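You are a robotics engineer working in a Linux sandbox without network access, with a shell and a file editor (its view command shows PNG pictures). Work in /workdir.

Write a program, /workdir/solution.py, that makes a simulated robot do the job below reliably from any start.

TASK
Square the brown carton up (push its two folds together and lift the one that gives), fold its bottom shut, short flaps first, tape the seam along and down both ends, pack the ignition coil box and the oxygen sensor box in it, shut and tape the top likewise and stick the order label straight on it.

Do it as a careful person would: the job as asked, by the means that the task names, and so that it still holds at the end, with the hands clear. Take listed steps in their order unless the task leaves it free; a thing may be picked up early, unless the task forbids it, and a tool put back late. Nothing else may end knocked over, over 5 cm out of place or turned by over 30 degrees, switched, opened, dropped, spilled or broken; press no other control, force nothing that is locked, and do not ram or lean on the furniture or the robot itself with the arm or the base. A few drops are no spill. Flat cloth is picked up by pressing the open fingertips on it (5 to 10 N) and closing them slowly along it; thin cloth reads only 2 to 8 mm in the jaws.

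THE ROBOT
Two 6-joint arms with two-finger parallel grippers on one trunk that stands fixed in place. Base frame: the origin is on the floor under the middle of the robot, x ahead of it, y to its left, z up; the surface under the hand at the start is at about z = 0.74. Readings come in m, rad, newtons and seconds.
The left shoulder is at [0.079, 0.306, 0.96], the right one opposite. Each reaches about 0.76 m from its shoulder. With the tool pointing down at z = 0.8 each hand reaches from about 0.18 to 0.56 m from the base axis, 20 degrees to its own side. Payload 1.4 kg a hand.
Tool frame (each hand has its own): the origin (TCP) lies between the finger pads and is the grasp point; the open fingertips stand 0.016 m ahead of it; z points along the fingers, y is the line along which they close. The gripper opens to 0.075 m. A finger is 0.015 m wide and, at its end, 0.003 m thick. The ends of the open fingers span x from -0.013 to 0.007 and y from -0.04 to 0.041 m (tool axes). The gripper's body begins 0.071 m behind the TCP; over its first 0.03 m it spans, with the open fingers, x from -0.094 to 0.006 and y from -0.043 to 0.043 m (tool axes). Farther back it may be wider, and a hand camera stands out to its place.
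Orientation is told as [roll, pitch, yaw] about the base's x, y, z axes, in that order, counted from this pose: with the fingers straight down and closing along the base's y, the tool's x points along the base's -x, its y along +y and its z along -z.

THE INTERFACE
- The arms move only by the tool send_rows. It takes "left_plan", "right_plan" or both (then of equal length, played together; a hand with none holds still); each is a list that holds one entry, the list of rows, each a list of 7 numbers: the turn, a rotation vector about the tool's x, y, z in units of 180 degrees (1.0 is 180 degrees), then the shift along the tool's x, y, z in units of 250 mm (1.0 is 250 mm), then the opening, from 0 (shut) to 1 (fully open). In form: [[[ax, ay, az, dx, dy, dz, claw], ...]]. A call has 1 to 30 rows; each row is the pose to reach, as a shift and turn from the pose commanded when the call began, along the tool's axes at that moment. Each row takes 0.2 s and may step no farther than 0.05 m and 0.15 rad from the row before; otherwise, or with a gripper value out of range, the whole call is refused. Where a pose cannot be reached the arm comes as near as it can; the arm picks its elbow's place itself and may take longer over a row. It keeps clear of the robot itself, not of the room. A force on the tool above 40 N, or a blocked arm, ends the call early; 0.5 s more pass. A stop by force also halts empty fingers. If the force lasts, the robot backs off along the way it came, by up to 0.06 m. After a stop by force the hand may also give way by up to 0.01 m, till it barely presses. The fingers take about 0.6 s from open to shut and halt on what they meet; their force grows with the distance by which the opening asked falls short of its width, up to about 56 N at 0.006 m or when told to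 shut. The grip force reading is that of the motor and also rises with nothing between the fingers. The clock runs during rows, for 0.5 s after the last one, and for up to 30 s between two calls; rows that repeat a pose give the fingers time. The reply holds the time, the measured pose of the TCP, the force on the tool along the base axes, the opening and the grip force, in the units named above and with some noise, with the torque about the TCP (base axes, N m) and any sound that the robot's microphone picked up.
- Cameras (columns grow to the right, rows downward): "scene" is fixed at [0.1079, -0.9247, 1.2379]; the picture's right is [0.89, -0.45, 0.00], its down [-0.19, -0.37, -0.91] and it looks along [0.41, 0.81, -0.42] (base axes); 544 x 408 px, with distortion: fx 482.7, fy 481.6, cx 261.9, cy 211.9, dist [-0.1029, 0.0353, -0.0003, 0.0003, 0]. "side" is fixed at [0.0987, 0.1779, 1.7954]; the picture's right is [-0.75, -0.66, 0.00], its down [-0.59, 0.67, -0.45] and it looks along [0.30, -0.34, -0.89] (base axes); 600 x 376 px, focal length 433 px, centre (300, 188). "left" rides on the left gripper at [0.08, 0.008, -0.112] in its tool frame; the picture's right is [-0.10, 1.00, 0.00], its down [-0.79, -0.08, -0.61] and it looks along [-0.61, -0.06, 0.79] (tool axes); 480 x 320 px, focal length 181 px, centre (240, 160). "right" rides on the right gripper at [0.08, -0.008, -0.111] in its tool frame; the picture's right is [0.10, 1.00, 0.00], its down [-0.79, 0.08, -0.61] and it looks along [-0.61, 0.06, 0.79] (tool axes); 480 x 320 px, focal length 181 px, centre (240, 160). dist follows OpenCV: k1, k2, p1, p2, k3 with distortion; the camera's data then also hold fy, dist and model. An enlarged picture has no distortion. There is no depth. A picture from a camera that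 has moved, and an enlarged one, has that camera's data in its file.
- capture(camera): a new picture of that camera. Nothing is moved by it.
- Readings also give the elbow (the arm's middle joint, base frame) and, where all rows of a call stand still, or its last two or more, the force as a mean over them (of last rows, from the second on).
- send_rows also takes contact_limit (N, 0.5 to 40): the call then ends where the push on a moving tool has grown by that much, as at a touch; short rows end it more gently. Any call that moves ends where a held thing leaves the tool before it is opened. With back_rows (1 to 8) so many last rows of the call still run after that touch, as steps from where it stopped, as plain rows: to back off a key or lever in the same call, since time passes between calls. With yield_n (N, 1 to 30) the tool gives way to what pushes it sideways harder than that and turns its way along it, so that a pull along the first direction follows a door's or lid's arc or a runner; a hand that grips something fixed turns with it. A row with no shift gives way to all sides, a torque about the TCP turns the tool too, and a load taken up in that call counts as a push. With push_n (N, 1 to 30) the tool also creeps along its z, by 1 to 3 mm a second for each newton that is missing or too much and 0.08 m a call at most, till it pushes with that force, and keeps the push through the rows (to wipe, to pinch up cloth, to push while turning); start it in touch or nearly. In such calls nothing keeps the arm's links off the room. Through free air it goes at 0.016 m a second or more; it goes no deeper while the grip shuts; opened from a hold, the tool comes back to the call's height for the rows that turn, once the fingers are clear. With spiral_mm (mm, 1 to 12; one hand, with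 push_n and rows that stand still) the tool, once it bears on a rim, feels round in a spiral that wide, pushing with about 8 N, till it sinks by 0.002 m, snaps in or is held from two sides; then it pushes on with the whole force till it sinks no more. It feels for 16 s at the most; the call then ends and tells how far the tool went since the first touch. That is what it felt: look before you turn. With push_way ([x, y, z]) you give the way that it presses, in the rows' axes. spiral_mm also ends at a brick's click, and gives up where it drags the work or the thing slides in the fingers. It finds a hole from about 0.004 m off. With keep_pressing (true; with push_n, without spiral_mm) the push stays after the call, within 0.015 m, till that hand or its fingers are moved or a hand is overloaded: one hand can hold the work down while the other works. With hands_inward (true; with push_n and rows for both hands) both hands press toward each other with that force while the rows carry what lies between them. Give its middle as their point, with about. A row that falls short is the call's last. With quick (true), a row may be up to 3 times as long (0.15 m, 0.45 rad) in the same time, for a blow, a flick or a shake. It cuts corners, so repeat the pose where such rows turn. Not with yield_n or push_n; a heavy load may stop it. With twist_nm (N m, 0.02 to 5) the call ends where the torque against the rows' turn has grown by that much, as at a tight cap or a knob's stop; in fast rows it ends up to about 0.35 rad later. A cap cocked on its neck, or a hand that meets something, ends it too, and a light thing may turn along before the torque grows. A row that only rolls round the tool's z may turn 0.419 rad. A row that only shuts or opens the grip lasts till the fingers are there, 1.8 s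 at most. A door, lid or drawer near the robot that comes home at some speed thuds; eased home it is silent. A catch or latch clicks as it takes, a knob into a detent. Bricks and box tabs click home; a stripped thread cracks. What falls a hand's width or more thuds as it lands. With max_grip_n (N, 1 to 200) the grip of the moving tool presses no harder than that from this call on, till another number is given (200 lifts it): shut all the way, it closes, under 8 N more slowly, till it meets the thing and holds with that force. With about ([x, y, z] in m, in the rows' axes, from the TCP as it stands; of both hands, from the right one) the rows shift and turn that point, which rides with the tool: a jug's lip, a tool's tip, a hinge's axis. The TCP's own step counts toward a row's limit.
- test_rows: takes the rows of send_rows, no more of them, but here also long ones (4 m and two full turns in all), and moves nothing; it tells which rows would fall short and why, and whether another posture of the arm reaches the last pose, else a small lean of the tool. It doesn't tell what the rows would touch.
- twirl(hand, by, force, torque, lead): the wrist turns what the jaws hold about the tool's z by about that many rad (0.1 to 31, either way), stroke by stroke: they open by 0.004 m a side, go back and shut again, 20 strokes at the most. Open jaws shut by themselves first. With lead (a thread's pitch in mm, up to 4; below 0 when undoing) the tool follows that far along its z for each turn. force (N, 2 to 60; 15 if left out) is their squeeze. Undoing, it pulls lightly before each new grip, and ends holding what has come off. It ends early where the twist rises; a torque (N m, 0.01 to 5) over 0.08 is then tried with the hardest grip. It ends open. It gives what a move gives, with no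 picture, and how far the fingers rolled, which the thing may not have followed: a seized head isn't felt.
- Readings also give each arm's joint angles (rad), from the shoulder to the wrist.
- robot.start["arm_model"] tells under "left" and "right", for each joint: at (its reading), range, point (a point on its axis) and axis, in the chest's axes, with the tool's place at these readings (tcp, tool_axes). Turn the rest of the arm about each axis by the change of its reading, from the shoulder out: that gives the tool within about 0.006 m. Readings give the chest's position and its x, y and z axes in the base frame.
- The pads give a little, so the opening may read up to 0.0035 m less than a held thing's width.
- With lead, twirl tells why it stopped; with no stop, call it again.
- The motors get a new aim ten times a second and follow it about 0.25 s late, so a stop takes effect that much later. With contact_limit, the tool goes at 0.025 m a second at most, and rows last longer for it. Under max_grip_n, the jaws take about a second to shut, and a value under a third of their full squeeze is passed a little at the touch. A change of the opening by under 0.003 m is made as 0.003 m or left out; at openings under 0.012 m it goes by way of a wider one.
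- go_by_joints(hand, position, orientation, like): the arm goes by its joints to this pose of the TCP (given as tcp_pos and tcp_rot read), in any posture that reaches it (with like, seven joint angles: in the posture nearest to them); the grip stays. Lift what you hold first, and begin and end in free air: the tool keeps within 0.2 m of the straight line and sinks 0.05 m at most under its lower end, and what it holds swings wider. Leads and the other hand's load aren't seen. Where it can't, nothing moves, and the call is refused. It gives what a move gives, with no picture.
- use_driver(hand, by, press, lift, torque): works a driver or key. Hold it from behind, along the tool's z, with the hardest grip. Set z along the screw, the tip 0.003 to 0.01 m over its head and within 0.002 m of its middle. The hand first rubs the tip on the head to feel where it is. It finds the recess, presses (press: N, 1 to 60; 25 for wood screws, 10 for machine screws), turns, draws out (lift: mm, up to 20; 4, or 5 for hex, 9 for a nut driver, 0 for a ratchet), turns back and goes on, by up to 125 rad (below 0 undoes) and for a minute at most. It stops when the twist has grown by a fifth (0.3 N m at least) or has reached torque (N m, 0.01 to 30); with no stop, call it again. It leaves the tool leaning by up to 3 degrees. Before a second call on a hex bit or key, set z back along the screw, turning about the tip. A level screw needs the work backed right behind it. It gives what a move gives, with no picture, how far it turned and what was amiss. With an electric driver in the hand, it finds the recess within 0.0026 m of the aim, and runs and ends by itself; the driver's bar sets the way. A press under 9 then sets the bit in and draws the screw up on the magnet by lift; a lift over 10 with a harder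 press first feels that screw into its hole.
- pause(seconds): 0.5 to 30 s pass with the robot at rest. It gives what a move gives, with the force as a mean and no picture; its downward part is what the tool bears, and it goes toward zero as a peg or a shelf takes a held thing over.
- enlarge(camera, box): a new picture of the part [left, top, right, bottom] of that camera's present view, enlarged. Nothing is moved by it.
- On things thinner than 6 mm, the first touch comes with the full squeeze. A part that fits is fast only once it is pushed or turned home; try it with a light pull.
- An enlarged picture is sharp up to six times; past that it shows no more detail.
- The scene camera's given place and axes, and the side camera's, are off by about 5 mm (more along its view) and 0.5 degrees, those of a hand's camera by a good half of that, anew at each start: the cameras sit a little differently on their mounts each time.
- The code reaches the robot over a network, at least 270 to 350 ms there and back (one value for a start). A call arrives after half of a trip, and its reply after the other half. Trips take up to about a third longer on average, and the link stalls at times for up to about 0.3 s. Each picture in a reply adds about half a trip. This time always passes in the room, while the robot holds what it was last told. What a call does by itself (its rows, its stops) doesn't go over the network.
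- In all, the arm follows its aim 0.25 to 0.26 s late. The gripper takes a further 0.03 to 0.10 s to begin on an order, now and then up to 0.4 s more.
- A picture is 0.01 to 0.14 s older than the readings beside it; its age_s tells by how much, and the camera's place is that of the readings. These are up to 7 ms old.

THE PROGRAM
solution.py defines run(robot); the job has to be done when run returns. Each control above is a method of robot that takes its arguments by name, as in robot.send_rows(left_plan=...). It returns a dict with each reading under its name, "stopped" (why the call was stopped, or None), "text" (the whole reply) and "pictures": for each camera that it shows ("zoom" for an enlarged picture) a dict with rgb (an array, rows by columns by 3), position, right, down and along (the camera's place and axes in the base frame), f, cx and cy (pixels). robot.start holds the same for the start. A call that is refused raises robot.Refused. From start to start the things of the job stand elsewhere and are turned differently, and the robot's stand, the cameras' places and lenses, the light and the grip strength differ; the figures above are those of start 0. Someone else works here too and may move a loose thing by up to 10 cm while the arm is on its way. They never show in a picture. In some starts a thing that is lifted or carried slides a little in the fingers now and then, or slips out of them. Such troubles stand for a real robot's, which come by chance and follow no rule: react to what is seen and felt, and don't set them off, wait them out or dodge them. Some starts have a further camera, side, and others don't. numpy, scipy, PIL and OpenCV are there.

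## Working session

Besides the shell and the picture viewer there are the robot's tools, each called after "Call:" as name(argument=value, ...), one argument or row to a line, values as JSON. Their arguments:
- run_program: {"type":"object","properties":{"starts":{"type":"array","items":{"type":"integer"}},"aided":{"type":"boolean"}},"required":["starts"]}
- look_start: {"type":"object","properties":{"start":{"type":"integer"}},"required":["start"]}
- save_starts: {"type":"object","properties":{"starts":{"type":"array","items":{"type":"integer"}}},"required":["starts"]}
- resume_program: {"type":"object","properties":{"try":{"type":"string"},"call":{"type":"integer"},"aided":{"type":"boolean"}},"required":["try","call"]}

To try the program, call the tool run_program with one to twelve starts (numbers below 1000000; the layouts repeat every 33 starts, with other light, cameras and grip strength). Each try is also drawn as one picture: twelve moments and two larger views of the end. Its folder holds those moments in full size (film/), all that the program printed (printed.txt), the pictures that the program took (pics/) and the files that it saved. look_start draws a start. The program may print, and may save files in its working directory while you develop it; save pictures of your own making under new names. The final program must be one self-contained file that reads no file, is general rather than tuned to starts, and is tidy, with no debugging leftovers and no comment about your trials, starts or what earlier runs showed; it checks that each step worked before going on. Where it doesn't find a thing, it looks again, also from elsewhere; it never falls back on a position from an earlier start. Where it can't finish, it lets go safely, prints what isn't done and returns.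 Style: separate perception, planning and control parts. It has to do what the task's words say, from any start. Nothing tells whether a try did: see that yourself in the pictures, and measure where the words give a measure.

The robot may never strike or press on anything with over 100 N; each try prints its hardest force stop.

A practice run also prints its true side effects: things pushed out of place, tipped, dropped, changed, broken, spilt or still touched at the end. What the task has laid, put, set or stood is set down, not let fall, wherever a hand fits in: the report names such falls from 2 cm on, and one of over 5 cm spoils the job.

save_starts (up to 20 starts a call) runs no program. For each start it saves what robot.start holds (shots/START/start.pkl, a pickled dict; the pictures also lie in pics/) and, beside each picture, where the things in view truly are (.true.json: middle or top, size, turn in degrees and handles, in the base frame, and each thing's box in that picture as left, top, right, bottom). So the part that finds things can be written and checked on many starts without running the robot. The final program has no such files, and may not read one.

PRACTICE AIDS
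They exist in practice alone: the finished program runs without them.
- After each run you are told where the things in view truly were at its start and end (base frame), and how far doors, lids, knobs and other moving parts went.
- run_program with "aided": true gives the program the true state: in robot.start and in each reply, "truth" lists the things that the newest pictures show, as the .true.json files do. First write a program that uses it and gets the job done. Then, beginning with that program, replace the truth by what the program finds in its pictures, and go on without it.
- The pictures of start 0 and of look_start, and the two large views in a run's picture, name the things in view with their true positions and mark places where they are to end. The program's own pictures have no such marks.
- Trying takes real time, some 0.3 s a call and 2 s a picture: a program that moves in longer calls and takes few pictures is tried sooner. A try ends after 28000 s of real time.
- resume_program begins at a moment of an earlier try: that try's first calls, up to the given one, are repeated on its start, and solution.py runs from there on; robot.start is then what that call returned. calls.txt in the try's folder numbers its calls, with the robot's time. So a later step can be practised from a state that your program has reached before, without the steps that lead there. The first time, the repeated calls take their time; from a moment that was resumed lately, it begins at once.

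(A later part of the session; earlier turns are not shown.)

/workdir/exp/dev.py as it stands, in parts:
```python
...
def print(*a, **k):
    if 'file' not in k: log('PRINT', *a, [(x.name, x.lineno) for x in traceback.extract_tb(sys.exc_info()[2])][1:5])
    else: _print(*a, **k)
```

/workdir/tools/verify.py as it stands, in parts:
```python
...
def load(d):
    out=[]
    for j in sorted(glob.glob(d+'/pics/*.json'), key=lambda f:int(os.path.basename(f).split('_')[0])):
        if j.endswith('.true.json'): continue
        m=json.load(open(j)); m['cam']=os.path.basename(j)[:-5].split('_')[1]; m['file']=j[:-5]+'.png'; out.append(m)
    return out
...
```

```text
truly, at the start (base frame, m): brown carton middle [0.452, -0.275, 0.742], turned -105.0 degrees; ignition coil box middle [0.394, 0.082, 0.762], turned 89.0 degrees; brown carton inside top [0.408, -0.263, 0.818], turned -105.0 degrees; oxygen sensor box middle [0.476, -0.075, 0.76], turned 127.0 degrees; order label middle [0.621, 0.02, 0.815], turned -131.0 degrees; brown carton left bottom flap middle [0.377, -0.224, 0.748], turned to 0.0 degrees (shut 90.0, open 0.0); brown carton front bottom flap middle [0.366, -0.252, 0.742], turned to 0.0 degrees (shut 90.0, open 0.0); brown carton back bottom flap middle [0.327, -0.397, 0.751], turned to 0.0 degrees (shut 90.0, open 0.0); brown carton left wall middle [0.459, -0.246, 0.748], turned to 2.0 degrees (shut 90.0, open 0.0); brown carton back wall middle [0.413, -0.42, 0.751], turned to 178.0 degrees (shut 90.0, open 0.0); brown carton left top flap middle [0.541, -0.267, 0.748], turned to 0.0 degrees (shut 90.0, open 0.0); brown carton front top flap middle [0.537, -0.298, 0.742], turned to 0.0 degrees (shut 90.0, open 0.0); brown carton back top flap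 middle [0.499, -0.442, 0.751], turned to 0.0 degrees (shut 90.0, open 0.0)
truly, at the end (base frame, m): brown carton middle [0.459, -0.054, 0.792], turned -40.0 degrees; order label middle [0.379, -0.145, 0.845], turned -130.0 degrees; brown carton back top flap middle [0.385, -0.143, 0.843], turned to 90.2 degrees (shut 90.0, open 0.0); brown carton back wall middle [0.36, -0.173, 0.792], turned to 90.5 degrees (shut 90.0, open 0.0); brown carton right top flap middle [0.462, -0.158, 0.839], turned to 89.9 degrees (shut 90.0, open 0.0); brown carton left top flap middle [0.357, -0.069, 0.839], turned to 89.9 degrees (shut 90.0, open 0.0); brown carton front top flap middle [0.434, -0.084, 0.843], turned to 90.2 degrees (shut 90.0, open 0.0); brown carton right wall middle [0.491, -0.183, 0.792], turned to 89.5 degrees (shut 90.0, open 0.0); brown carton left wall middle [0.328, -0.045, 0.792], turned to 89.5 degrees (shut 90.0, open 0.0); label feeder middle [0.646, -0.001, 0.777], turned -131.0 degrees
truly, parts that move: brown carton left bottom flap turns from 90 (shut) to 0 (open) degrees: 0 at the start, 0 to 135.6 on the way, 89.7 at the end; brown carton front bottom flap turns from 90 (shut) to 0 (open) degrees: 0 at the start, -0.7 to 90.3 on the way, 90 at the end; brown carton back bottom flap turns from 90 (shut) to 0 (open) degrees: 0 at the start, -11 to 90.3 on the way, 90 at the end; brown carton left wall turns from 90 (shut) to 0 (open) degrees: 2 at the start, 2 to 135 on the way, 89.5 at the end; brown carton back wall turns from 90 (shut) to 0 (open) degrees: 178 at the start, 45 to 178 on the way, 90.5 at the end; brown carton left top flap turns from 90 (shut) to 0 (open) degrees: 0 at the start, 0 to 127.2 on the way, 89.9 at the end;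 brown carton front top flap turns from 90 (shut) to 0 (open) degrees: 0 at the start, -11 to 90.3 on the way, 90.2 at the end; brown carton back top flap turns from 90 (shut) to 0 (open) degrees: 0 at the start, -0.1 to 90.3 on the way, 90.2 at the end
The carton is packed, taped and labelled.

start 310: the program ran to its end; ended at 1179 s after 441 calls; force stops 0; side effects: none; picture: runs/085_start310/film.png
truly, at the start (base frame, m): brown carton middle [0.407, -0.147, 0.742], turned -106.0 degrees; ignition coil box middle [0.535, 0.071, 0.762], turned -91.0 degrees; brown carton inside top [0.364, -0.134, 0.818], turned -106.0 degrees; oxygen sensor box middle [0.316, 0.153, 0.76], turned 83.0 degrees; order label middle [0.425, 0.237, 0.815], turned -83.0 degrees; label feeder middle [0.458, 0.241, 0.777], turned -83.0 degrees; brown carton left bottom flap middle [0.334, -0.094, 0.748], turned to 0.0 degrees (shut 90.0, open 0.0); brown carton front bottom flap middle [0.322, -0.122, 0.742], turned to 0.0 degrees (shut 90.0, open 0.0); brown carton back bottom flap middle [0.28, -0.266, 0.751], turned to 0.0 degrees (shut 90.0, open 0.0); brown carton left wall middle [0.416, -0.118, 0.748], turned to 2.0 degrees (shut 90.0, open 0.0); brown carton right bottom flap middle [0.275, -0.296, 0.744], turned to -0.0 degrees (shut 90.0, open 0.0); brown carton back wall middle [0.365, -0.291, 0.751], turned to 178.0 degrees (shut 90.0, open 0.0); brown carton left top flap middle [0.497, -0.142, 0.748], turned to 0.0 degrees (shut 90.0, open 0.0); brown carton front top flap middle [0.492, -0.172, 0.742], turned to 0.0 degrees (shut 90.0, open 0.0); brown carton back top flap middle [0.45, -0.316, 0.751], turned to 0.0 degrees (shut 90.0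, open 0.0)
truly, at the end (base frame, m): brown carton middle [0.468, -0.049, 0.792], turned -40.0 degrees; order label middle [0.392, -0.13, 0.845], turned -129.0 degrees; brown carton back top flap middle [0.396, -0.139, 0.843], turned to 90.3 degrees (shut 90.0, open 0.0); brown carton back wall middle [0.371, -0.169, 0.792], turned to 90.7 degrees (shut 90.0, open 0.0); brown carton right top flap middle [0.472, -0.153, 0.839], turned to 90.0 degrees (shut 90.0, open 0.0); brown carton left top flap middle [0.367, -0.065, 0.839], turned to 90.0 degrees (shut 90.0, open 0.0); brown carton front top flap middle [0.444, -0.078, 0.843], turned to 90.2 degrees (shut 90.0, open 0.0); brown carton right wall middle [0.502, -0.177, 0.792], turned to 89.3 degrees (shut 90.0, open 0.0); brown carton left wall middle [0.337, -0.041, 0.792], turned to 89.3 degrees (shut 90.0, open 0.0); red tape gun middle [0.471, -0.478, 0.769], turned -15.0 degrees; label feeder middle [0.458, 0.241, 0.777], turned -83.0 degrees; brown carton front bottom flap middle [0.444, -0.078, 0.742], turned to 90.0 degrees (shut 90.0, open 0.0)
truly, parts that move: brown carton left bottom flap turns from 90 (shut) to 0 (open) degrees: 0 at the start, 0 to 136.1 on the way, 89.7 at the end; brown carton front bottom flap turns from 90 (shut) to 0 (open) degrees: 0 at the start, 0 to 90.3 on the way, 90 at the end; brown carton back bottom flap turns from 90 (shut) to 0 (open) degrees: 0 at the start, -10.8 to 90.3 on the way, 90 at the end; brown carton left wall turns from 90 (shut) to 0 (open) degrees: 2 at the start, 2 to 135 on the way, 89.3 at the end; brown carton right bottom flap turns from 90 (shut) to 0 (open) degrees: -0 at the start, -0 to 133.7 on the way, 89.7 at the end; brown carton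 back wall turns from 90 (shut) to 0 (open) degrees: 178 at the start, 45 to 178 on the way, 90.7 at the end; brown carton left top flap turns from 90 (shut) to 0 (open) degrees: 0 at the start, 0 to 127.1 on the way, 90 at the end; brown carton front top flap turns from 90 (shut) to 0 (open) degrees: 0 at the start, -12.1 to 90.3 on the way, 90.2 at the end
The carton is packed, taped and labelled.

start 323: the program ran to its end; ended at 1540 s after 625 calls; force stops 0; side effects: none; picture: runs/085_start323/film.png
truly, at the start (base frame, m): brown carton middle [0.472, -0.144, 0.742], turned -99.0 degrees; ignition coil box middle [0.429, 0.086, 0.762], turned 173.0 degrees; brown carton inside top [0.428, -0.137, 0.818], turned -99.0 degrees; oxygen sensor box middle [0.441, 0.211, 0.76], turned 152.0 degrees; order label middle [0.659, 0.147, 0.815], turned -85.0 degrees; brown carton left bottom flap middle [0.394, -0.101, 0.748], turned to 0.0 degrees (shut 90.0, open 0.0); brown carton front bottom flap middle [0.385, -0.13, 0.742], turned to 0.0 degrees (shut 90.0, open 0.0); brown carton left wall middle [0.477, -0.114, 0.748], turned to 2.0 degrees (shut 90.0, open 0.0); brown carton back bottom flap middle [0.36, -0.277, 0.751], turned to 0.0 degrees (shut 90.0, open 0.0); brown carton right bottom flap middle [0.359, -0.308, 0.744], turned to -0.0 degrees (shut 90.0, open 0.0); brown carton back wall middle [0.448, -0.292, 0.751], turned to 178.0 degrees (shut 90.0, open 0.0); brown carton right wall middle [0.443, -0.322, 0.744], turned to 2.0 degrees (shut 90.0, open 0.0); brown carton left top flap middle [0.561, -0.128, 0.748], turned to 0.0 degrees (shut 90.0, open 0.0); brown carton front top flap middle [0.56, -0.159,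 0.742], turned to 0.0 degrees (shut 90.0, open 0.0); brown carton back top flap middle [0.536, -0.307, 0.751], turned to 0.0 degrees (shut 90.0, open 0.0); brown carton right top flap middle [0.527, -0.336, 0.744], turned to -0.0 degrees (shut 90.0, open 0.0)
truly, at the end (base frame, m): brown carton middle [0.467, -0.049, 0.792], turned -40.0 degrees; order label middle [0.391, -0.144, 0.845], turned -129.0 degrees; brown carton back top flap middle [0.394, -0.139, 0.843], turned to 90.2 degrees (shut 90.0, open 0.0); brown carton back wall middle [0.369, -0.168, 0.792], turned to 90.5 degrees (shut 90.0, open 0.0); brown carton right top flap middle [0.471, -0.153, 0.839], turned to 89.9 degrees (shut 90.0, open 0.0); brown carton left top flap middle [0.365, -0.065, 0.839], turned to 89.9 degrees (shut 90.0, open 0.0); brown carton front top flap middle [0.442, -0.079, 0.843], turned to 90.2 degrees (shut 90.0, open 0.0); brown carton right wall middle [0.5, -0.177, 0.792], turned to 89.5 degrees (shut 90.0, open 0.0); brown carton left wall middle [0.336, -0.04, 0.792], turned to 89.5 degrees (shut 90.0, open 0.0); red tape gun middle [0.519, -0.521, 0.769], turned 10.0 degrees
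truly, parts that move: brown carton left bottom flap turns from 90 (shut) to 0 (open) degrees: 0 at the start, 0 to 132.8 on the way, 89.7 at the end; brown carton front bottom flap turns from 90 (shut) to 0 (open) degrees: 0 at the start, -0.4 to 90.3 on the way, 90 at the end; brown carton left wall turns from 90 (shut) to 0 (open) degrees: 2 at the start, 2 to 135 on the way, 89.5 at the end; brown carton back bottom flap turns from 90 (shut) to 0 (open) degrees: 0 at the start, -11.6 to 90.3 on the way, 90 at the end; brown carton right bottom flap turns from 90 (shut) to 0 (open) degrees: -0 at the start, -0 to 135.4 on the way, 89.7 at the end; brown carton back wall turns from 90 (shut) to 0 (open) degrees: 178 at the start, 45 to 178 on the way, 90.5 at the end; brown carton right wall turns from 90 (shut) to 0 (open) degrees: 2 at the start, 2 to 135 on the way, 89.5 at the end; brown carton left top flap turns from 90 (shut) to 0 (open) degrees: 0 at the start, 0 to 127.1 on the way, 89.9 at the end
Trying to lay the gun ready: something holds the right hand back
Trying to make room: something holds the left hand back
Trying to make room: stopped in row 3 (left hand): the held thing left the tool; the commanded pose is now the measured one
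Trying to pack the second box: stopped in row 3 (left hand): the held thing left the tool; the commanded pose is now the measured one
Trying to lay the label on: the order label is not to be seen
Trying to lay the label on: the order label is not to be seen
The carton is packed, taped and labelled.

start 316: the program ran to its end; ended at 1231 s after 456 calls; force stops 0; side effects: none; picture: runs/085_start316/film.png
truly, at the start (base frame, m): ignition coil box middle [0.41, 0.008, 0.762], turned 77.0 degrees; brown carton inside top [0.416, -0.265, 0.818], turned -61.0 degrees; oxygen sensor box middle [0.47, 0.224, 0.76], turned 108.0 degrees; order label middle [0.626, 0.107, 0.815], turned -65.0 degrees; brown carton left bottom flap middle [0.366, -0.259, 0.748], turned to 0.0 degrees (shut 90.0, open 0.0); brown carton front bottom flap middle [0.378, -0.287, 0.742], turned to 0.0 degrees (shut 90.0, open 0.0); brown carton left wall middle [0.441, -0.217, 0.748], turned to 2.0 degrees (shut 90.0, open 0.0); brown carton left top flap middle [0.515, -0.176, 0.748], turned to 0.0 degrees (shut 90.0, open 0.0); brown carton front top flap middle [0.533, -0.201, 0.742], turned to 0.0 degrees (shut 90.0, open 0.0); brown carton back bottom flap middle [0.45, -0.418, 0.751], turned to 0.0 degrees (shut 90.0, open 0.0); brown carton back wall middle [0.528, -0.375, 0.751], turned to 178.0 degrees (shut 90.0, open 0.0); brown carton right bottom flap middle [0.468, -0.442, 0.744], turned to -0.0 degrees (shut 90.0, open 0.0); brown carton back top flap middle [0.606, -0.332, 0.751], turned to 0.0 degrees (shut 90.0, open 0.0)
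truly, at the end (base frame, m): brown carton middle [0.461, -0.055, 0.792], turned -40.0 degrees; order label middle [0.386, -0.144, 0.845], turned -131.0 degrees; brown carton back top flap middle [0.388, -0.145, 0.843], turned to 90.2 degrees (shut 90.0, open 0.0); brown carton back wall middle [0.363, -0.174, 0.792], turned to 91.0 degrees (shut 90.0, open 0.0); brown carton right top flap middle [0.464, -0.16, 0.839], turned to 89.9 degrees (shut 90.0, open 0.0); brown carton left top flap middle [0.36, -0.07, 0.839], turned to 89.9 degrees (shut 90.0, open 0.0); brown carton front top flap middle [0.436, -0.085, 0.843], turned to 90.2 degrees (shut 90.0, open 0.0); brown carton right wall middle [0.494, -0.184, 0.792], turned to 89.0 degrees (shut 90.0, open 0.0); brown carton left wall middle [0.331, -0.046, 0.792], turned to 89.0 degrees (shut 90.0, open 0.0); red tape gun middle [0.489, -0.617, 0.769], turned 25.0 degrees
truly, parts that move: brown carton left bottom flap turns from 90 (shut) to 0 (open) degrees: 0 at the start, 0 to 135.4 on the way, 89.7 at the end; brown carton front bottom flap turns from 90 (shut) to 0 (open) degrees: 0 at the start, 0 to 90.3 on the way, 90 at the end; brown carton left wall turns from 90 (shut) to 0 (open) degrees: 2 at the start, 2 to 135 on the way, 89 at the end; brown carton left top flap turns from 90 (shut) to 0 (open) degrees: 0 at the start, 0 to 127.1 on the way, 89.9 at the end; brown carton front top flap turns from 90 (shut) to 0 (open) degrees: 0 at the start, -11.9 to 90.3 on the way, 90.2 at the end; brown carton back bottom flap turns from 90 (shut) to 0 (open) degrees: 0 at the start, -11.6 to 90.3 on the way, 90 at the end; brown carton back wall turns from 90 (shut) to 0 (open) degrees: 178 at the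 start, 45 to 178 on the way, 91 at the end; brown carton right bottom flap turns from 90 (shut) to 0 (open) degrees: -0 at the start, -0.1 to 135.3 on the way, 89.7 at the end
Trying to lay the gun ready: stopped in row 6 (right hand): the held thing left the tool; the commanded pose is now the measured one
The carton is packed, taped and labelled.

start 318: the program ran to its end; ended at 1288 s after 492 calls; force stops 0; side effects: none; picture: runs/085_start318/film.png
truly, at the start (base frame, m): ignition coil box middle [0.278, 0.033, 0.762], turned -103.0 degrees; brown carton inside top [0.325, -0.22, 0.818], turned -84.0 degrees; oxygen sensor box middle [0.442, 0.027, 0.76], turned 38.0 degrees; order label middle [0.579, 0.111, 0.815], turned -135.0 degrees; brown carton left bottom flap middle [0.282, -0.194, 0.748], turned to 0.0 degrees (shut 90.0, open 0.0); brown carton front bottom flap middle [0.281, -0.224, 0.742], turned to 0.0 degrees (shut 90.0, open 0.0); brown carton left wall middle [0.366, -0.185, 0.748], turned to 2.0 degrees (shut 90.0, open 0.0); brown carton back bottom flap middle [0.297, -0.373, 0.751], turned to 0.0 degrees (shut 90.0, open 0.0); brown carton back wall middle [0.385, -0.364, 0.751], turned to 178.0 degrees (shut 90.0, open 0.0); brown carton left top flap middle [0.451, -0.176, 0.748], turned to 0.0 degrees (shut 90.0, open 0.0); brown carton front top flap middle [0.458, -0.206, 0.742], turned to 0.0 degrees (shut 90.0, open 0.0); brown carton back top flap middle [0.473, -0.355, 0.751], turned to 0.0 degrees (shut 90.0, open 0.0); red tape gun middle [0.401, -0.558, 0.769], turned -11.0 degrees; leaflet middle [0.702, -0.367, 0.873], turned -94.0 degrees
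truly, at the end (base frame, m): brown carton middle [0.458, -0.052, 0.792], turned -40.0 degrees; order label middle [0.385, -0.143, 0.845], turned -129.0 degrees; brown carton back top flap middle [0.385, -0.142, 0.843], turned to 90.2 degrees (shut 90.0, open 0.0); brown carton back wall middle [0.361, -0.171, 0.792], turned to 90.7 degrees (shut 90.0, open 0.0); brown carton right top flap middle [0.462, -0.156, 0.839], turned to 89.9 degrees (shut 90.0, open 0.0); brown carton left top flap middle [0.357, -0.067, 0.839], turned to 89.9 degrees (shut 90.0, open 0.0); brown carton front top flap middle [0.434, -0.081, 0.843], turned to 90.2 degrees (shut 90.0, open 0.0); brown carton right wall middle [0.492, -0.18, 0.792], turned to 89.3 degrees (shut 90.0, open 0.0); brown carton left wall middle [0.327, -0.043, 0.792], turned to 89.3 degrees (shut 90.0, open 0.0); red tape gun middle [0.402, -0.56, 0.769], turned -11.0 degrees; label feeder middle [0.602, 0.087, 0.777], turned -135.0 degrees
truly, parts that move: brown carton left bottom flap turns from 90 (shut) to 0 (open) degrees: 0 at the start, 0 to 135.9 on the way, 89.7 at the end; brown carton front bottom flap turns from 90 (shut) to 0 (open) degrees: 0 at the start, 0 to 90.3 on the way, 90 at the end; brown carton left wall turns from 90 (shut) to 0 (open) degrees: 2 at the start, 2 to 135 on the way, 89.3 at the end; brown carton back bottom flap turns from 90 (shut) to 0 (open) degrees: 0 at the start, -11.3 to 90.3 on the way, 90 at the end; brown carton back wall turns from 90 (shut) to 0 (open) degrees: 178 at the start, 45 to 178 on the way, 90.7 at the end; brown carton left top flap turns from 90 (shut) to 0 (open) degrees: 0 at the start, 0 to 127.3 on the way, 89.9 at the end; brown carton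 front top flap turns from 90 (shut) to 0 (open) degrees: 0 at the start, -10.5 to 90.3 on the way, 90.2 at the end; brown carton back top flap turns from 90 (shut) to 0 (open) degrees: 0 at the start, -1.8 to 90.3 on the way, 90.2 at the end
Trying to tape the top: stopped in row 14 (right hand): the held thing left the tool; the commanded pose is now the measured one
The carton is packed, taped and labelled.

start 319: the program ran to its end; ended at 1167 s after 420 calls; force stops 0; side effects: none; picture: runs/085_start319/film.png
truly, at the start (base frame, m): brown carton middle [0.397, -0.008, 0.742], turned -69.0 degrees; ignition coil box middle [0.282, 0.239, 0.762], turned -96.0 degrees; brown carton inside top [0.356, -0.024, 0.818], turned -69.0 degrees; oxygen sensor box middle [0.488, 0.221, 0.76], turned -107.0 degrees; order label middle [0.597, 0.169, 0.815], turned -124.0 degrees; brown carton left bottom flap middle [0.307, -0.01, 0.748], turned to 0.0 degrees (shut 90.0, open 0.0); brown carton front bottom flap middle [0.314, -0.04, 0.742], turned to 0.0 degrees (shut 90.0, open 0.0); brown carton left wall middle [0.386, 0.02, 0.748], turned to 2.0 degrees (shut 90.0, open 0.0); brown carton back bottom flap middle [0.368, -0.18, 0.751], turned to 0.0 degrees (shut 90.0, open 0.0); brown carton right bottom flap middle [0.383, -0.206, 0.744], turned to -0.0 degrees (shut 90.0, open 0.0); brown carton back wall middle [0.451, -0.148, 0.751], turned to 178.0 degrees (shut 90.0, open 0.0); brown carton left top flap middle [0.466, 0.051, 0.748], turned to 0.0 degrees (shut 90.0, open 0.0); brown carton front top flap middle [0.48, 0.024, 0.742], turned to 0.0 degrees (shut 90.0, open 0.0); brown carton right wall middle [0.462,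 -0.176, 0.744], turned to 2.0 degrees (shut 90.0, open 0.0); brown carton back top flap middle [0.534, -0.116, 0.751], turned to 0.0 degrees (shut 90.0, open 0.0); brown carton right top flap middle [0.541, -0.145, 0.744], turned to -0.0 degrees (shut 90.0, open 0.0)
truly, at the end (base frame, m): brown carton middle [0.47, -0.051, 0.792], turned -40.0 degrees; order label middle [0.397, -0.143, 0.845], turned -130.0 degrees; brown carton left top flap middle [0.369, -0.066, 0.839], turned to 89.9 degrees (shut 90.0, open 0.0); brown carton back top flap middle [0.397, -0.141, 0.843], turned to 90.2 degrees (shut 90.0, open 0.0); brown carton front top flap middle [0.445, -0.08, 0.843], turned to 90.2 degrees (shut 90.0, open 0.0); brown carton back wall middle [0.373, -0.17, 0.792], turned to 90.8 degrees (shut 90.0, open 0.0); brown carton left wall middle [0.339, -0.042, 0.792], turned to 89.2 degrees (shut 90.0, open 0.0); brown carton right top flap middle [0.474, -0.155, 0.839], turned to 89.9 degrees (shut 90.0, open 0.0); brown carton right wall middle [0.503, -0.179, 0.792], turned to 89.2 degrees (shut 90.0, open 0.0); red tape gun middle [0.435, -0.487, 0.769], turned 17.0 degrees; brown carton back bottom flap middle [0.397, -0.141, 0.742], turned to 90.0 degrees (shut 90.0, open 0.0); label feeder middle [0.624, 0.15, 0.777], turned -124.0 degrees
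truly, parts that move: brown carton left bottom flap turns from 90 (shut) to 0 (open) degrees: 0 at the start, 0 to 133.7 on the way, 89.7 at the end; brown carton front bottom flap turns from 90 (shut) to 0 (open) degrees: 0 at the start, 0 to 90.3 on the way, 90 at the end; brown carton left wall turns from 90 (shut) to 0 (open) degrees: 2 at the start, 2 to 135 on the way, 89.2 at the end; brown carton back bottom flap turns from 90 (shut) to 0 (open) degrees: 0 at the start, -10.8 to 90.3 on the way, 90 at the end; brown carton right bottom flap turns from 90 (shut) to 0 (open) degrees: -0 at the start, -0.1 to 135 on the way, 89.7 at the end; brown carton back wall turns from 90 (shut) to 0 (open) degrees: 178 at the start, 45 to 178 on the way, 90.8 at the end; brown carton left top flap turns from 90 (shut) to 0 (open) degrees: 0 at the start, 0 to 127 on the way, 89.9 at the end; brown carton front top flap turns from 90 (shut) to 0 (open) degrees: 0 at the start, -11 to 90.3 on the way, 90.2 at the end
The carton is packed, taped and labelled.

start 322: the program ran to its end; ended at 1249 s after 466 calls; force stops 0; side effects: none; picture: runs/085_start322/film.png
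truly, at the start (base frame, m): brown carton middle [0.431, -0.244, 0.742], turned -113.0 degrees; ignition coil box middle [0.426, 0.196, 0.762], turned 117.0 degrees; brown carton inside top [0.39, -0.227, 0.818], turned -113.0 degrees; oxygen sensor box middle [0.417, -0.031, 0.76], turned -132.0 degrees; order label middle [0.554, 0.071, 0.815], turned -126.0 degrees; brown carton front bottom flap middle [0.349, -0.21, 0.742], turned to 0.0 degrees (shut 90.0, open 0.0); brown carton left bottom flap middle [0.365, -0.183, 0.748], turned to 0.0 degrees (shut 90.0, open 0.0); brown carton back bottom flap middle [0.292, -0.348, 0.751], turned to 0.0 degrees (shut 90.0, open 0.0); brown carton left wall middle [0.443, -0.216, 0.748], turned to 2.0 degrees (shut 90.0, open 0.0); brown carton back wall middle [0.373, -0.382, 0.751], turned to 178.0 degrees (shut 90.0, open 0.0); brown carton left top flap middle [0.521, -0.249, 0.748], turned to 0.0 degrees (shut 90.0, open 0.0); brown carton front top flap middle [0.513, -0.278, 0.742], turned to 0.0 degrees (shut 90.0, open 0.0); brown carton back top flap middle [0.455, -0.416, 0.751], turned to 0.0 degrees (shut 90.0, open 0.0)
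truly, at the end (base frame, m): brown carton middle [0.459, -0.053, 0.792], turned -40.0 degrees; order label middle [0.38, -0.143, 0.845], turned -129.0 degrees; brown carton back top flap middle [0.386, -0.142, 0.843], turned to 90.2 degrees (shut 90.0, open 0.0); brown carton back wall middle [0.362, -0.172, 0.792], turned to 90.9 degrees (shut 90.0, open 0.0); brown carton right top flap middle [0.463, -0.157, 0.839], turned to 89.9 degrees (shut 90.0, open 0.0); brown carton left top flap middle [0.358, -0.068, 0.839], turned to 89.9 degrees (shut 90.0, open 0.0); brown carton front top flap middle [0.435, -0.082, 0.843], turned to 90.2 degrees (shut 90.0, open 0.0); brown carton left wall middle [0.329, -0.043, 0.792], turned to 89.1 degrees (shut 90.0, open 0.0); brown carton right wall middle [0.492, -0.181, 0.792], turned to 89.1 degrees (shut 90.0, open 0.0); label feeder middle [0.58, 0.052, 0.777], turned -126.0 degrees
truly, parts that move: brown carton front bottom flap turns from 90 (shut) to 0 (open) degrees: 0 at the start, -0.2 to 90.3 on the way, 90 at the end; brown carton left bottom flap turns from 90 (shut) to 0 (open) degrees: 0 at the start, 0 to 133 on the way, 89.7 at the end; brown carton back bottom flap turns from 90 (shut) to 0 (open) degrees: 0 at the start, -11.4 to 90.3 on the way, 90 at the end; brown carton left wall turns from 90 (shut) to 0 (open) degrees: 2 at the start, 2 to 135 on the way, 89.1 at the end; brown carton back wall turns from 90 (shut) to 0 (open) degrees: 178 at the start, 45 to 178 on the way, 90.9 at the end; brown carton left top flap turns from 90 (shut) to 0 (open) degrees: 0 at the start, 0 to 127.1 on the way, 89.9 at the end; brown carton front top flap turns from 90 (shut) to 0 (open) degrees: 0 at the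 start, -11.8 to 90.3 on the way, 90.2 at the end; brown carton back top flap turns from 90 (shut) to 0 (open) degrees: 0 at the start, -2.6 to 90.3 on the way, 90.2 at the end
Trying to pack the first box: stopped in row 6 (right hand): the held thing left the tool; the commanded pose is now the measured one
The carton is packed, taped and labelled.

start 326: the program ran to its end; ended at 1309 s after 484 calls; force stops 0; side effects: none; picture: runs/085_start326/film.png
truly, at the start (base frame, m): brown carton middle [0.502, -0.283, 0.742], turned -89.0 degrees; ignition coil box middle [0.361, -0.031, 0.762], turned 23.0 degrees; brown carton inside top [0.458, -0.284, 0.818], turned -89.0 degrees; oxygen sensor box middle [0.598, -0.014, 0.76], turned -169.0 degrees; order label middle [0.459, 0.135, 0.815], turned -99.0 degrees; brown carton left bottom flap middle [0.417, -0.254, 0.748], turned to 0.0 degrees (shut 90.0, open 0.0); brown carton front bottom flap middle [0.414, -0.284, 0.742], turned to 0.0 degrees (shut 90.0, open 0.0); brown carton left wall middle [0.502, -0.253, 0.748], turned to 2.0 degrees (shut 90.0, open 0.0); brown carton back bottom flap middle [0.416, -0.434, 0.751], turned to 0.0 degrees (shut 90.0, open 0.0); brown carton right bottom flap middle [0.42, -0.464, 0.744], turned to -0.0 degrees (shut 90.0, open 0.0); brown carton back wall middle [0.504, -0.433, 0.751], turned to 178.0 degrees (shut 90.0, open 0.0); label feeder middle [0.491, 0.13, 0.777], turned -99.0 degrees; brown carton left top flap middle [0.587, -0.252, 0.748], turned to 0.0 degrees (shut 90.0, open 0.0); brown carton right wall middle [0.505, -0.463, 0.744], turned to 2.0 degrees (shut 90.0, open 0.0); brown carton front top flap middle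 [0.591, -0.282, 0.742], turned to 0.0 degrees (shut 90.0, open 0.0); brown carton back top flap middle [0.593, -0.432, 0.751], turned to 0.0 degrees (shut 90.0, open 0.0)
truly, at the end (base frame, m): brown carton middle [0.465, -0.051, 0.792], turned -40.0 degrees; order label middle [0.389, -0.136, 0.845], turned -129.0 degrees; brown carton back top flap middle [0.392, -0.14, 0.843], turned to 90.3 degrees (shut 90.0, open 0.0); brown carton back wall middle [0.367, -0.17, 0.792], turned to 90.7 degrees (shut 90.0, open 0.0); brown carton right top flap middle [0.469, -0.155, 0.839], turned to 90.0 degrees (shut 90.0, open 0.0); brown carton left top flap middle [0.364, -0.066, 0.839], turned to 90.0 degrees (shut 90.0, open 0.0); brown carton front top flap middle [0.441, -0.08, 0.843], turned to 90.2 degrees (shut 90.0, open 0.0); brown carton right wall middle [0.498, -0.179, 0.792], turned to 89.3 degrees (shut 90.0, open 0.0); brown carton back bottom flap middle [0.392, -0.14, 0.742], turned to 90.0 degrees (shut 90.0, open 0.0); brown carton left wall middle [0.335, -0.041, 0.792], turned to 89.3 degrees (shut 90.0, open 0.0); label feeder middle [0.491, 0.13, 0.777], turned -99.0 degrees
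truly, parts that move: brown carton left bottom flap turns from 90 (shut) to 0 (open) degrees: 0 at the start, 0 to 134.5 on the way, 89.7 at the end; brown carton front bottom flap turns from 90 (shut) to 0 (open) degrees: 0 at the start, 0 to 90.3 on the way, 90 at the end; brown carton left wall turns from 90 (shut) to 0 (open) degrees: 2 at the start, 2 to 135 on the way, 89.3 at the end; brown carton back bottom flap turns from 90 (shut) to 0 (open) degrees: 0 at the start, -11.4 to 90.3 on the way, 90 at the end; brown carton right bottom flap turns from 90 (shut) to 0 (open) degrees: -0 at the start, -0 to 135.6 on the way, 89.7 at the end; brown carton back wall turns from 90 (shut) to 0 (open) degrees: 178 at the start, 45 to 178 on the way, 90.7 at the end; brown carton left top flap turns from 90 (shut) to 0 (open) degrees: 0 at the start, 0 to 127 on the way, 90 at the end; brown carton right wall turns from 90 (shut) to 0 (open) degrees: 2 at the start, 2 to 135 on the way, 89.3 at the end
Trying to tape the top: stopped in row 5 (right hand): the held thing left the tool; the commanded pose is now the measured one
The carton is packed, taped and labelled.

start 328: the program ran to its end; ended at 1342 s after 506 calls; force stops 0; side effects: none; picture: runs/085_start328/film.png
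truly, at the start (base frame, m): brown carton middle [0.469, -0.257, 0.742], turned -105.0 degrees; ignition coil box middle [0.403, 0.085, 0.762], turned -75.0 degrees; brown carton inside top [0.426, -0.246, 0.818], turned -105.0 degrees; oxygen sensor box middle [0.387, -0.081, 0.76], turned -4.0 degrees; order label middle [0.524, 0.162, 0.815], turned -62.0 degrees; brown carton left bottom flap middle [0.395, -0.206, 0.748], turned to 0.0 degrees (shut 90.0, open 0.0); brown carton front bottom flap middle [0.384, -0.234, 0.742], turned to 0.0 degrees (shut 90.0, open 0.0); brown carton back bottom flap middle [0.345, -0.379, 0.751], turned to 0.0 degrees (shut 90.0, open 0.0); brown carton left wall middle [0.477, -0.228, 0.748], turned to 2.0 degrees (shut 90.0, open 0.0); brown carton back wall middle [0.431, -0.402, 0.751], turned to 178.0 degrees (shut 90.0, open 0.0); brown carton left top flap middle [0.559, -0.249, 0.748], turned to 0.0 degrees (shut 90.0, open 0.0); brown carton front top flap middle [0.555, -0.279, 0.742], turned to 0.0 degrees (shut 90.0, open 0.0); brown carton back top flap middle [0.517, -0.424, 0.751], turned to 0.0 degrees (shut 90.0, open 0.0); label feeder middle [0.553, 0.177, 0.777], turned -62.0 degrees
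truly, at the end (base frame, m): brown carton middle [0.453, -0.058, 0.792], turned -40.0 degrees; order label middle [0.376, -0.145, 0.845], turned -126.0 degrees; brown carton back top flap middle [0.381, -0.148, 0.843], turned to 90.2 degrees (shut 90.0, open 0.0); brown carton left top flap middle [0.353, -0.073, 0.839], turned to 89.9 degrees (shut 90.0, open 0.0); brown carton back wall middle [0.356, -0.178, 0.792], turned to 91.1 degrees (shut 90.0, open 0.0); brown carton right top flap middle [0.457, -0.163, 0.839], turned to 89.9 degrees (shut 90.0, open 0.0); brown carton front top flap middle [0.429, -0.088, 0.843], turned to 90.2 degrees (shut 90.0, open 0.0); brown carton left wall middle [0.323, -0.049, 0.792], turned to 88.9 degrees (shut 90.0, open 0.0); brown carton right wall middle [0.487, -0.187, 0.792], turned to 88.9 degrees (shut 90.0, open 0.0); label feeder middle [0.553, 0.177, 0.777], turned -62.0 degrees
truly, parts that move: brown carton left bottom flap turns from 90 (shut) to 0 (open) degrees: 0 at the start, 0 to 135.4 on the way, 89.7 at the end; brown carton front bottom flap turns from 90 (shut) to 0 (open) degrees: 0 at the start, -0.3 to 90.3 on the way, 90 at the end; brown carton back bottom flap turns from 90 (shut) to 0 (open) degrees: 0 at the start, -10.8 to 90.3 on the way, 90 at the end; brown carton left wall turns from 90 (shut) to 0 (open) degrees: 2 at the start, 2 to 135 on the way, 88.9 at the end; brown carton back wall turns from 90 (shut) to 0 (open) degrees: 178 at the start, 45 to 178 on the way, 91.1 at the end; brown carton left top flap turns from 90 (shut) to 0 (open) degrees: 0 at the start, 0 to 127.1 on the way, 89.9 at the end; brown carton front top flap turns from 90 (shut) to 0 (open) degrees: 0 at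 the start, -11.3 to 90.3 on the way, 90.2 at the end; brown carton back top flap turns from 90 (shut) to 0 (open) degrees: 0 at the start, -0.3 to 90.3 on the way, 90.2 at the end
Trying to tape the bottom: stopped in row 1 (right hand): the held thing left the tool; the commanded pose is now the measured one
Trying to pack the second box: something holds the left hand back
The carton is packed, taped and labelled.
```

```bash
cd /workdir && export OMP_NUM_THREADS=1 && python3 tools/verify.py 085 >/dev/null; cmp solution.py old/solution_084.py && echo same; sed -n 20,28p runs/085_start292/calls.txt | tr '\n' ';'; echo; python3 - <<'E'
import pickle, numpy as np
L=pickle.load(open('/workdir/tools/layouts.pkl','rb'))
for s in (316,318,323,393,310,319,300,301,303,306,307,309,312):
    g=L[s%33]['things'].get('tape gun'); print(s, None if g is None else (np.round(g[:2],3), round(float(np.degrees(g[2])))))
E
```

```text
same
20 52.5 s send_rows;21 54.6 s send_rows;22 58.3 s send_rows;23 60.7 s send_rows;24 63.1 s send_rows;25 64.8 s send_rows;26 65.3 s capture;27 65.8 s capture;28 69.7 s send_rows;
316 (array([ 0.508, -0.623]), 14)
318 (array([ 0.401, -0.552]), -9)
323 (array([ 0.522, -0.52 ]), 13)
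393 (array([ 0.458, -0.45 ]), 15)
310 (array([ 0.478, -0.483]), -11)
319 (array([ 0.425, -0.496]), 20)
300 (array([ 0.522, -0.529]), 10)
301 (array([ 0.537, -0.385]), 17)
303 (array([ 0.503, -0.463]), -15)
306 (array([ 0.494, -0.577]), -10)
307 (array([ 0.433, -0.578]), 12)
309 (array([ 0.581, -0.46 ]), 9)
312 (array([ 0.558, -0.598]), 72)
```

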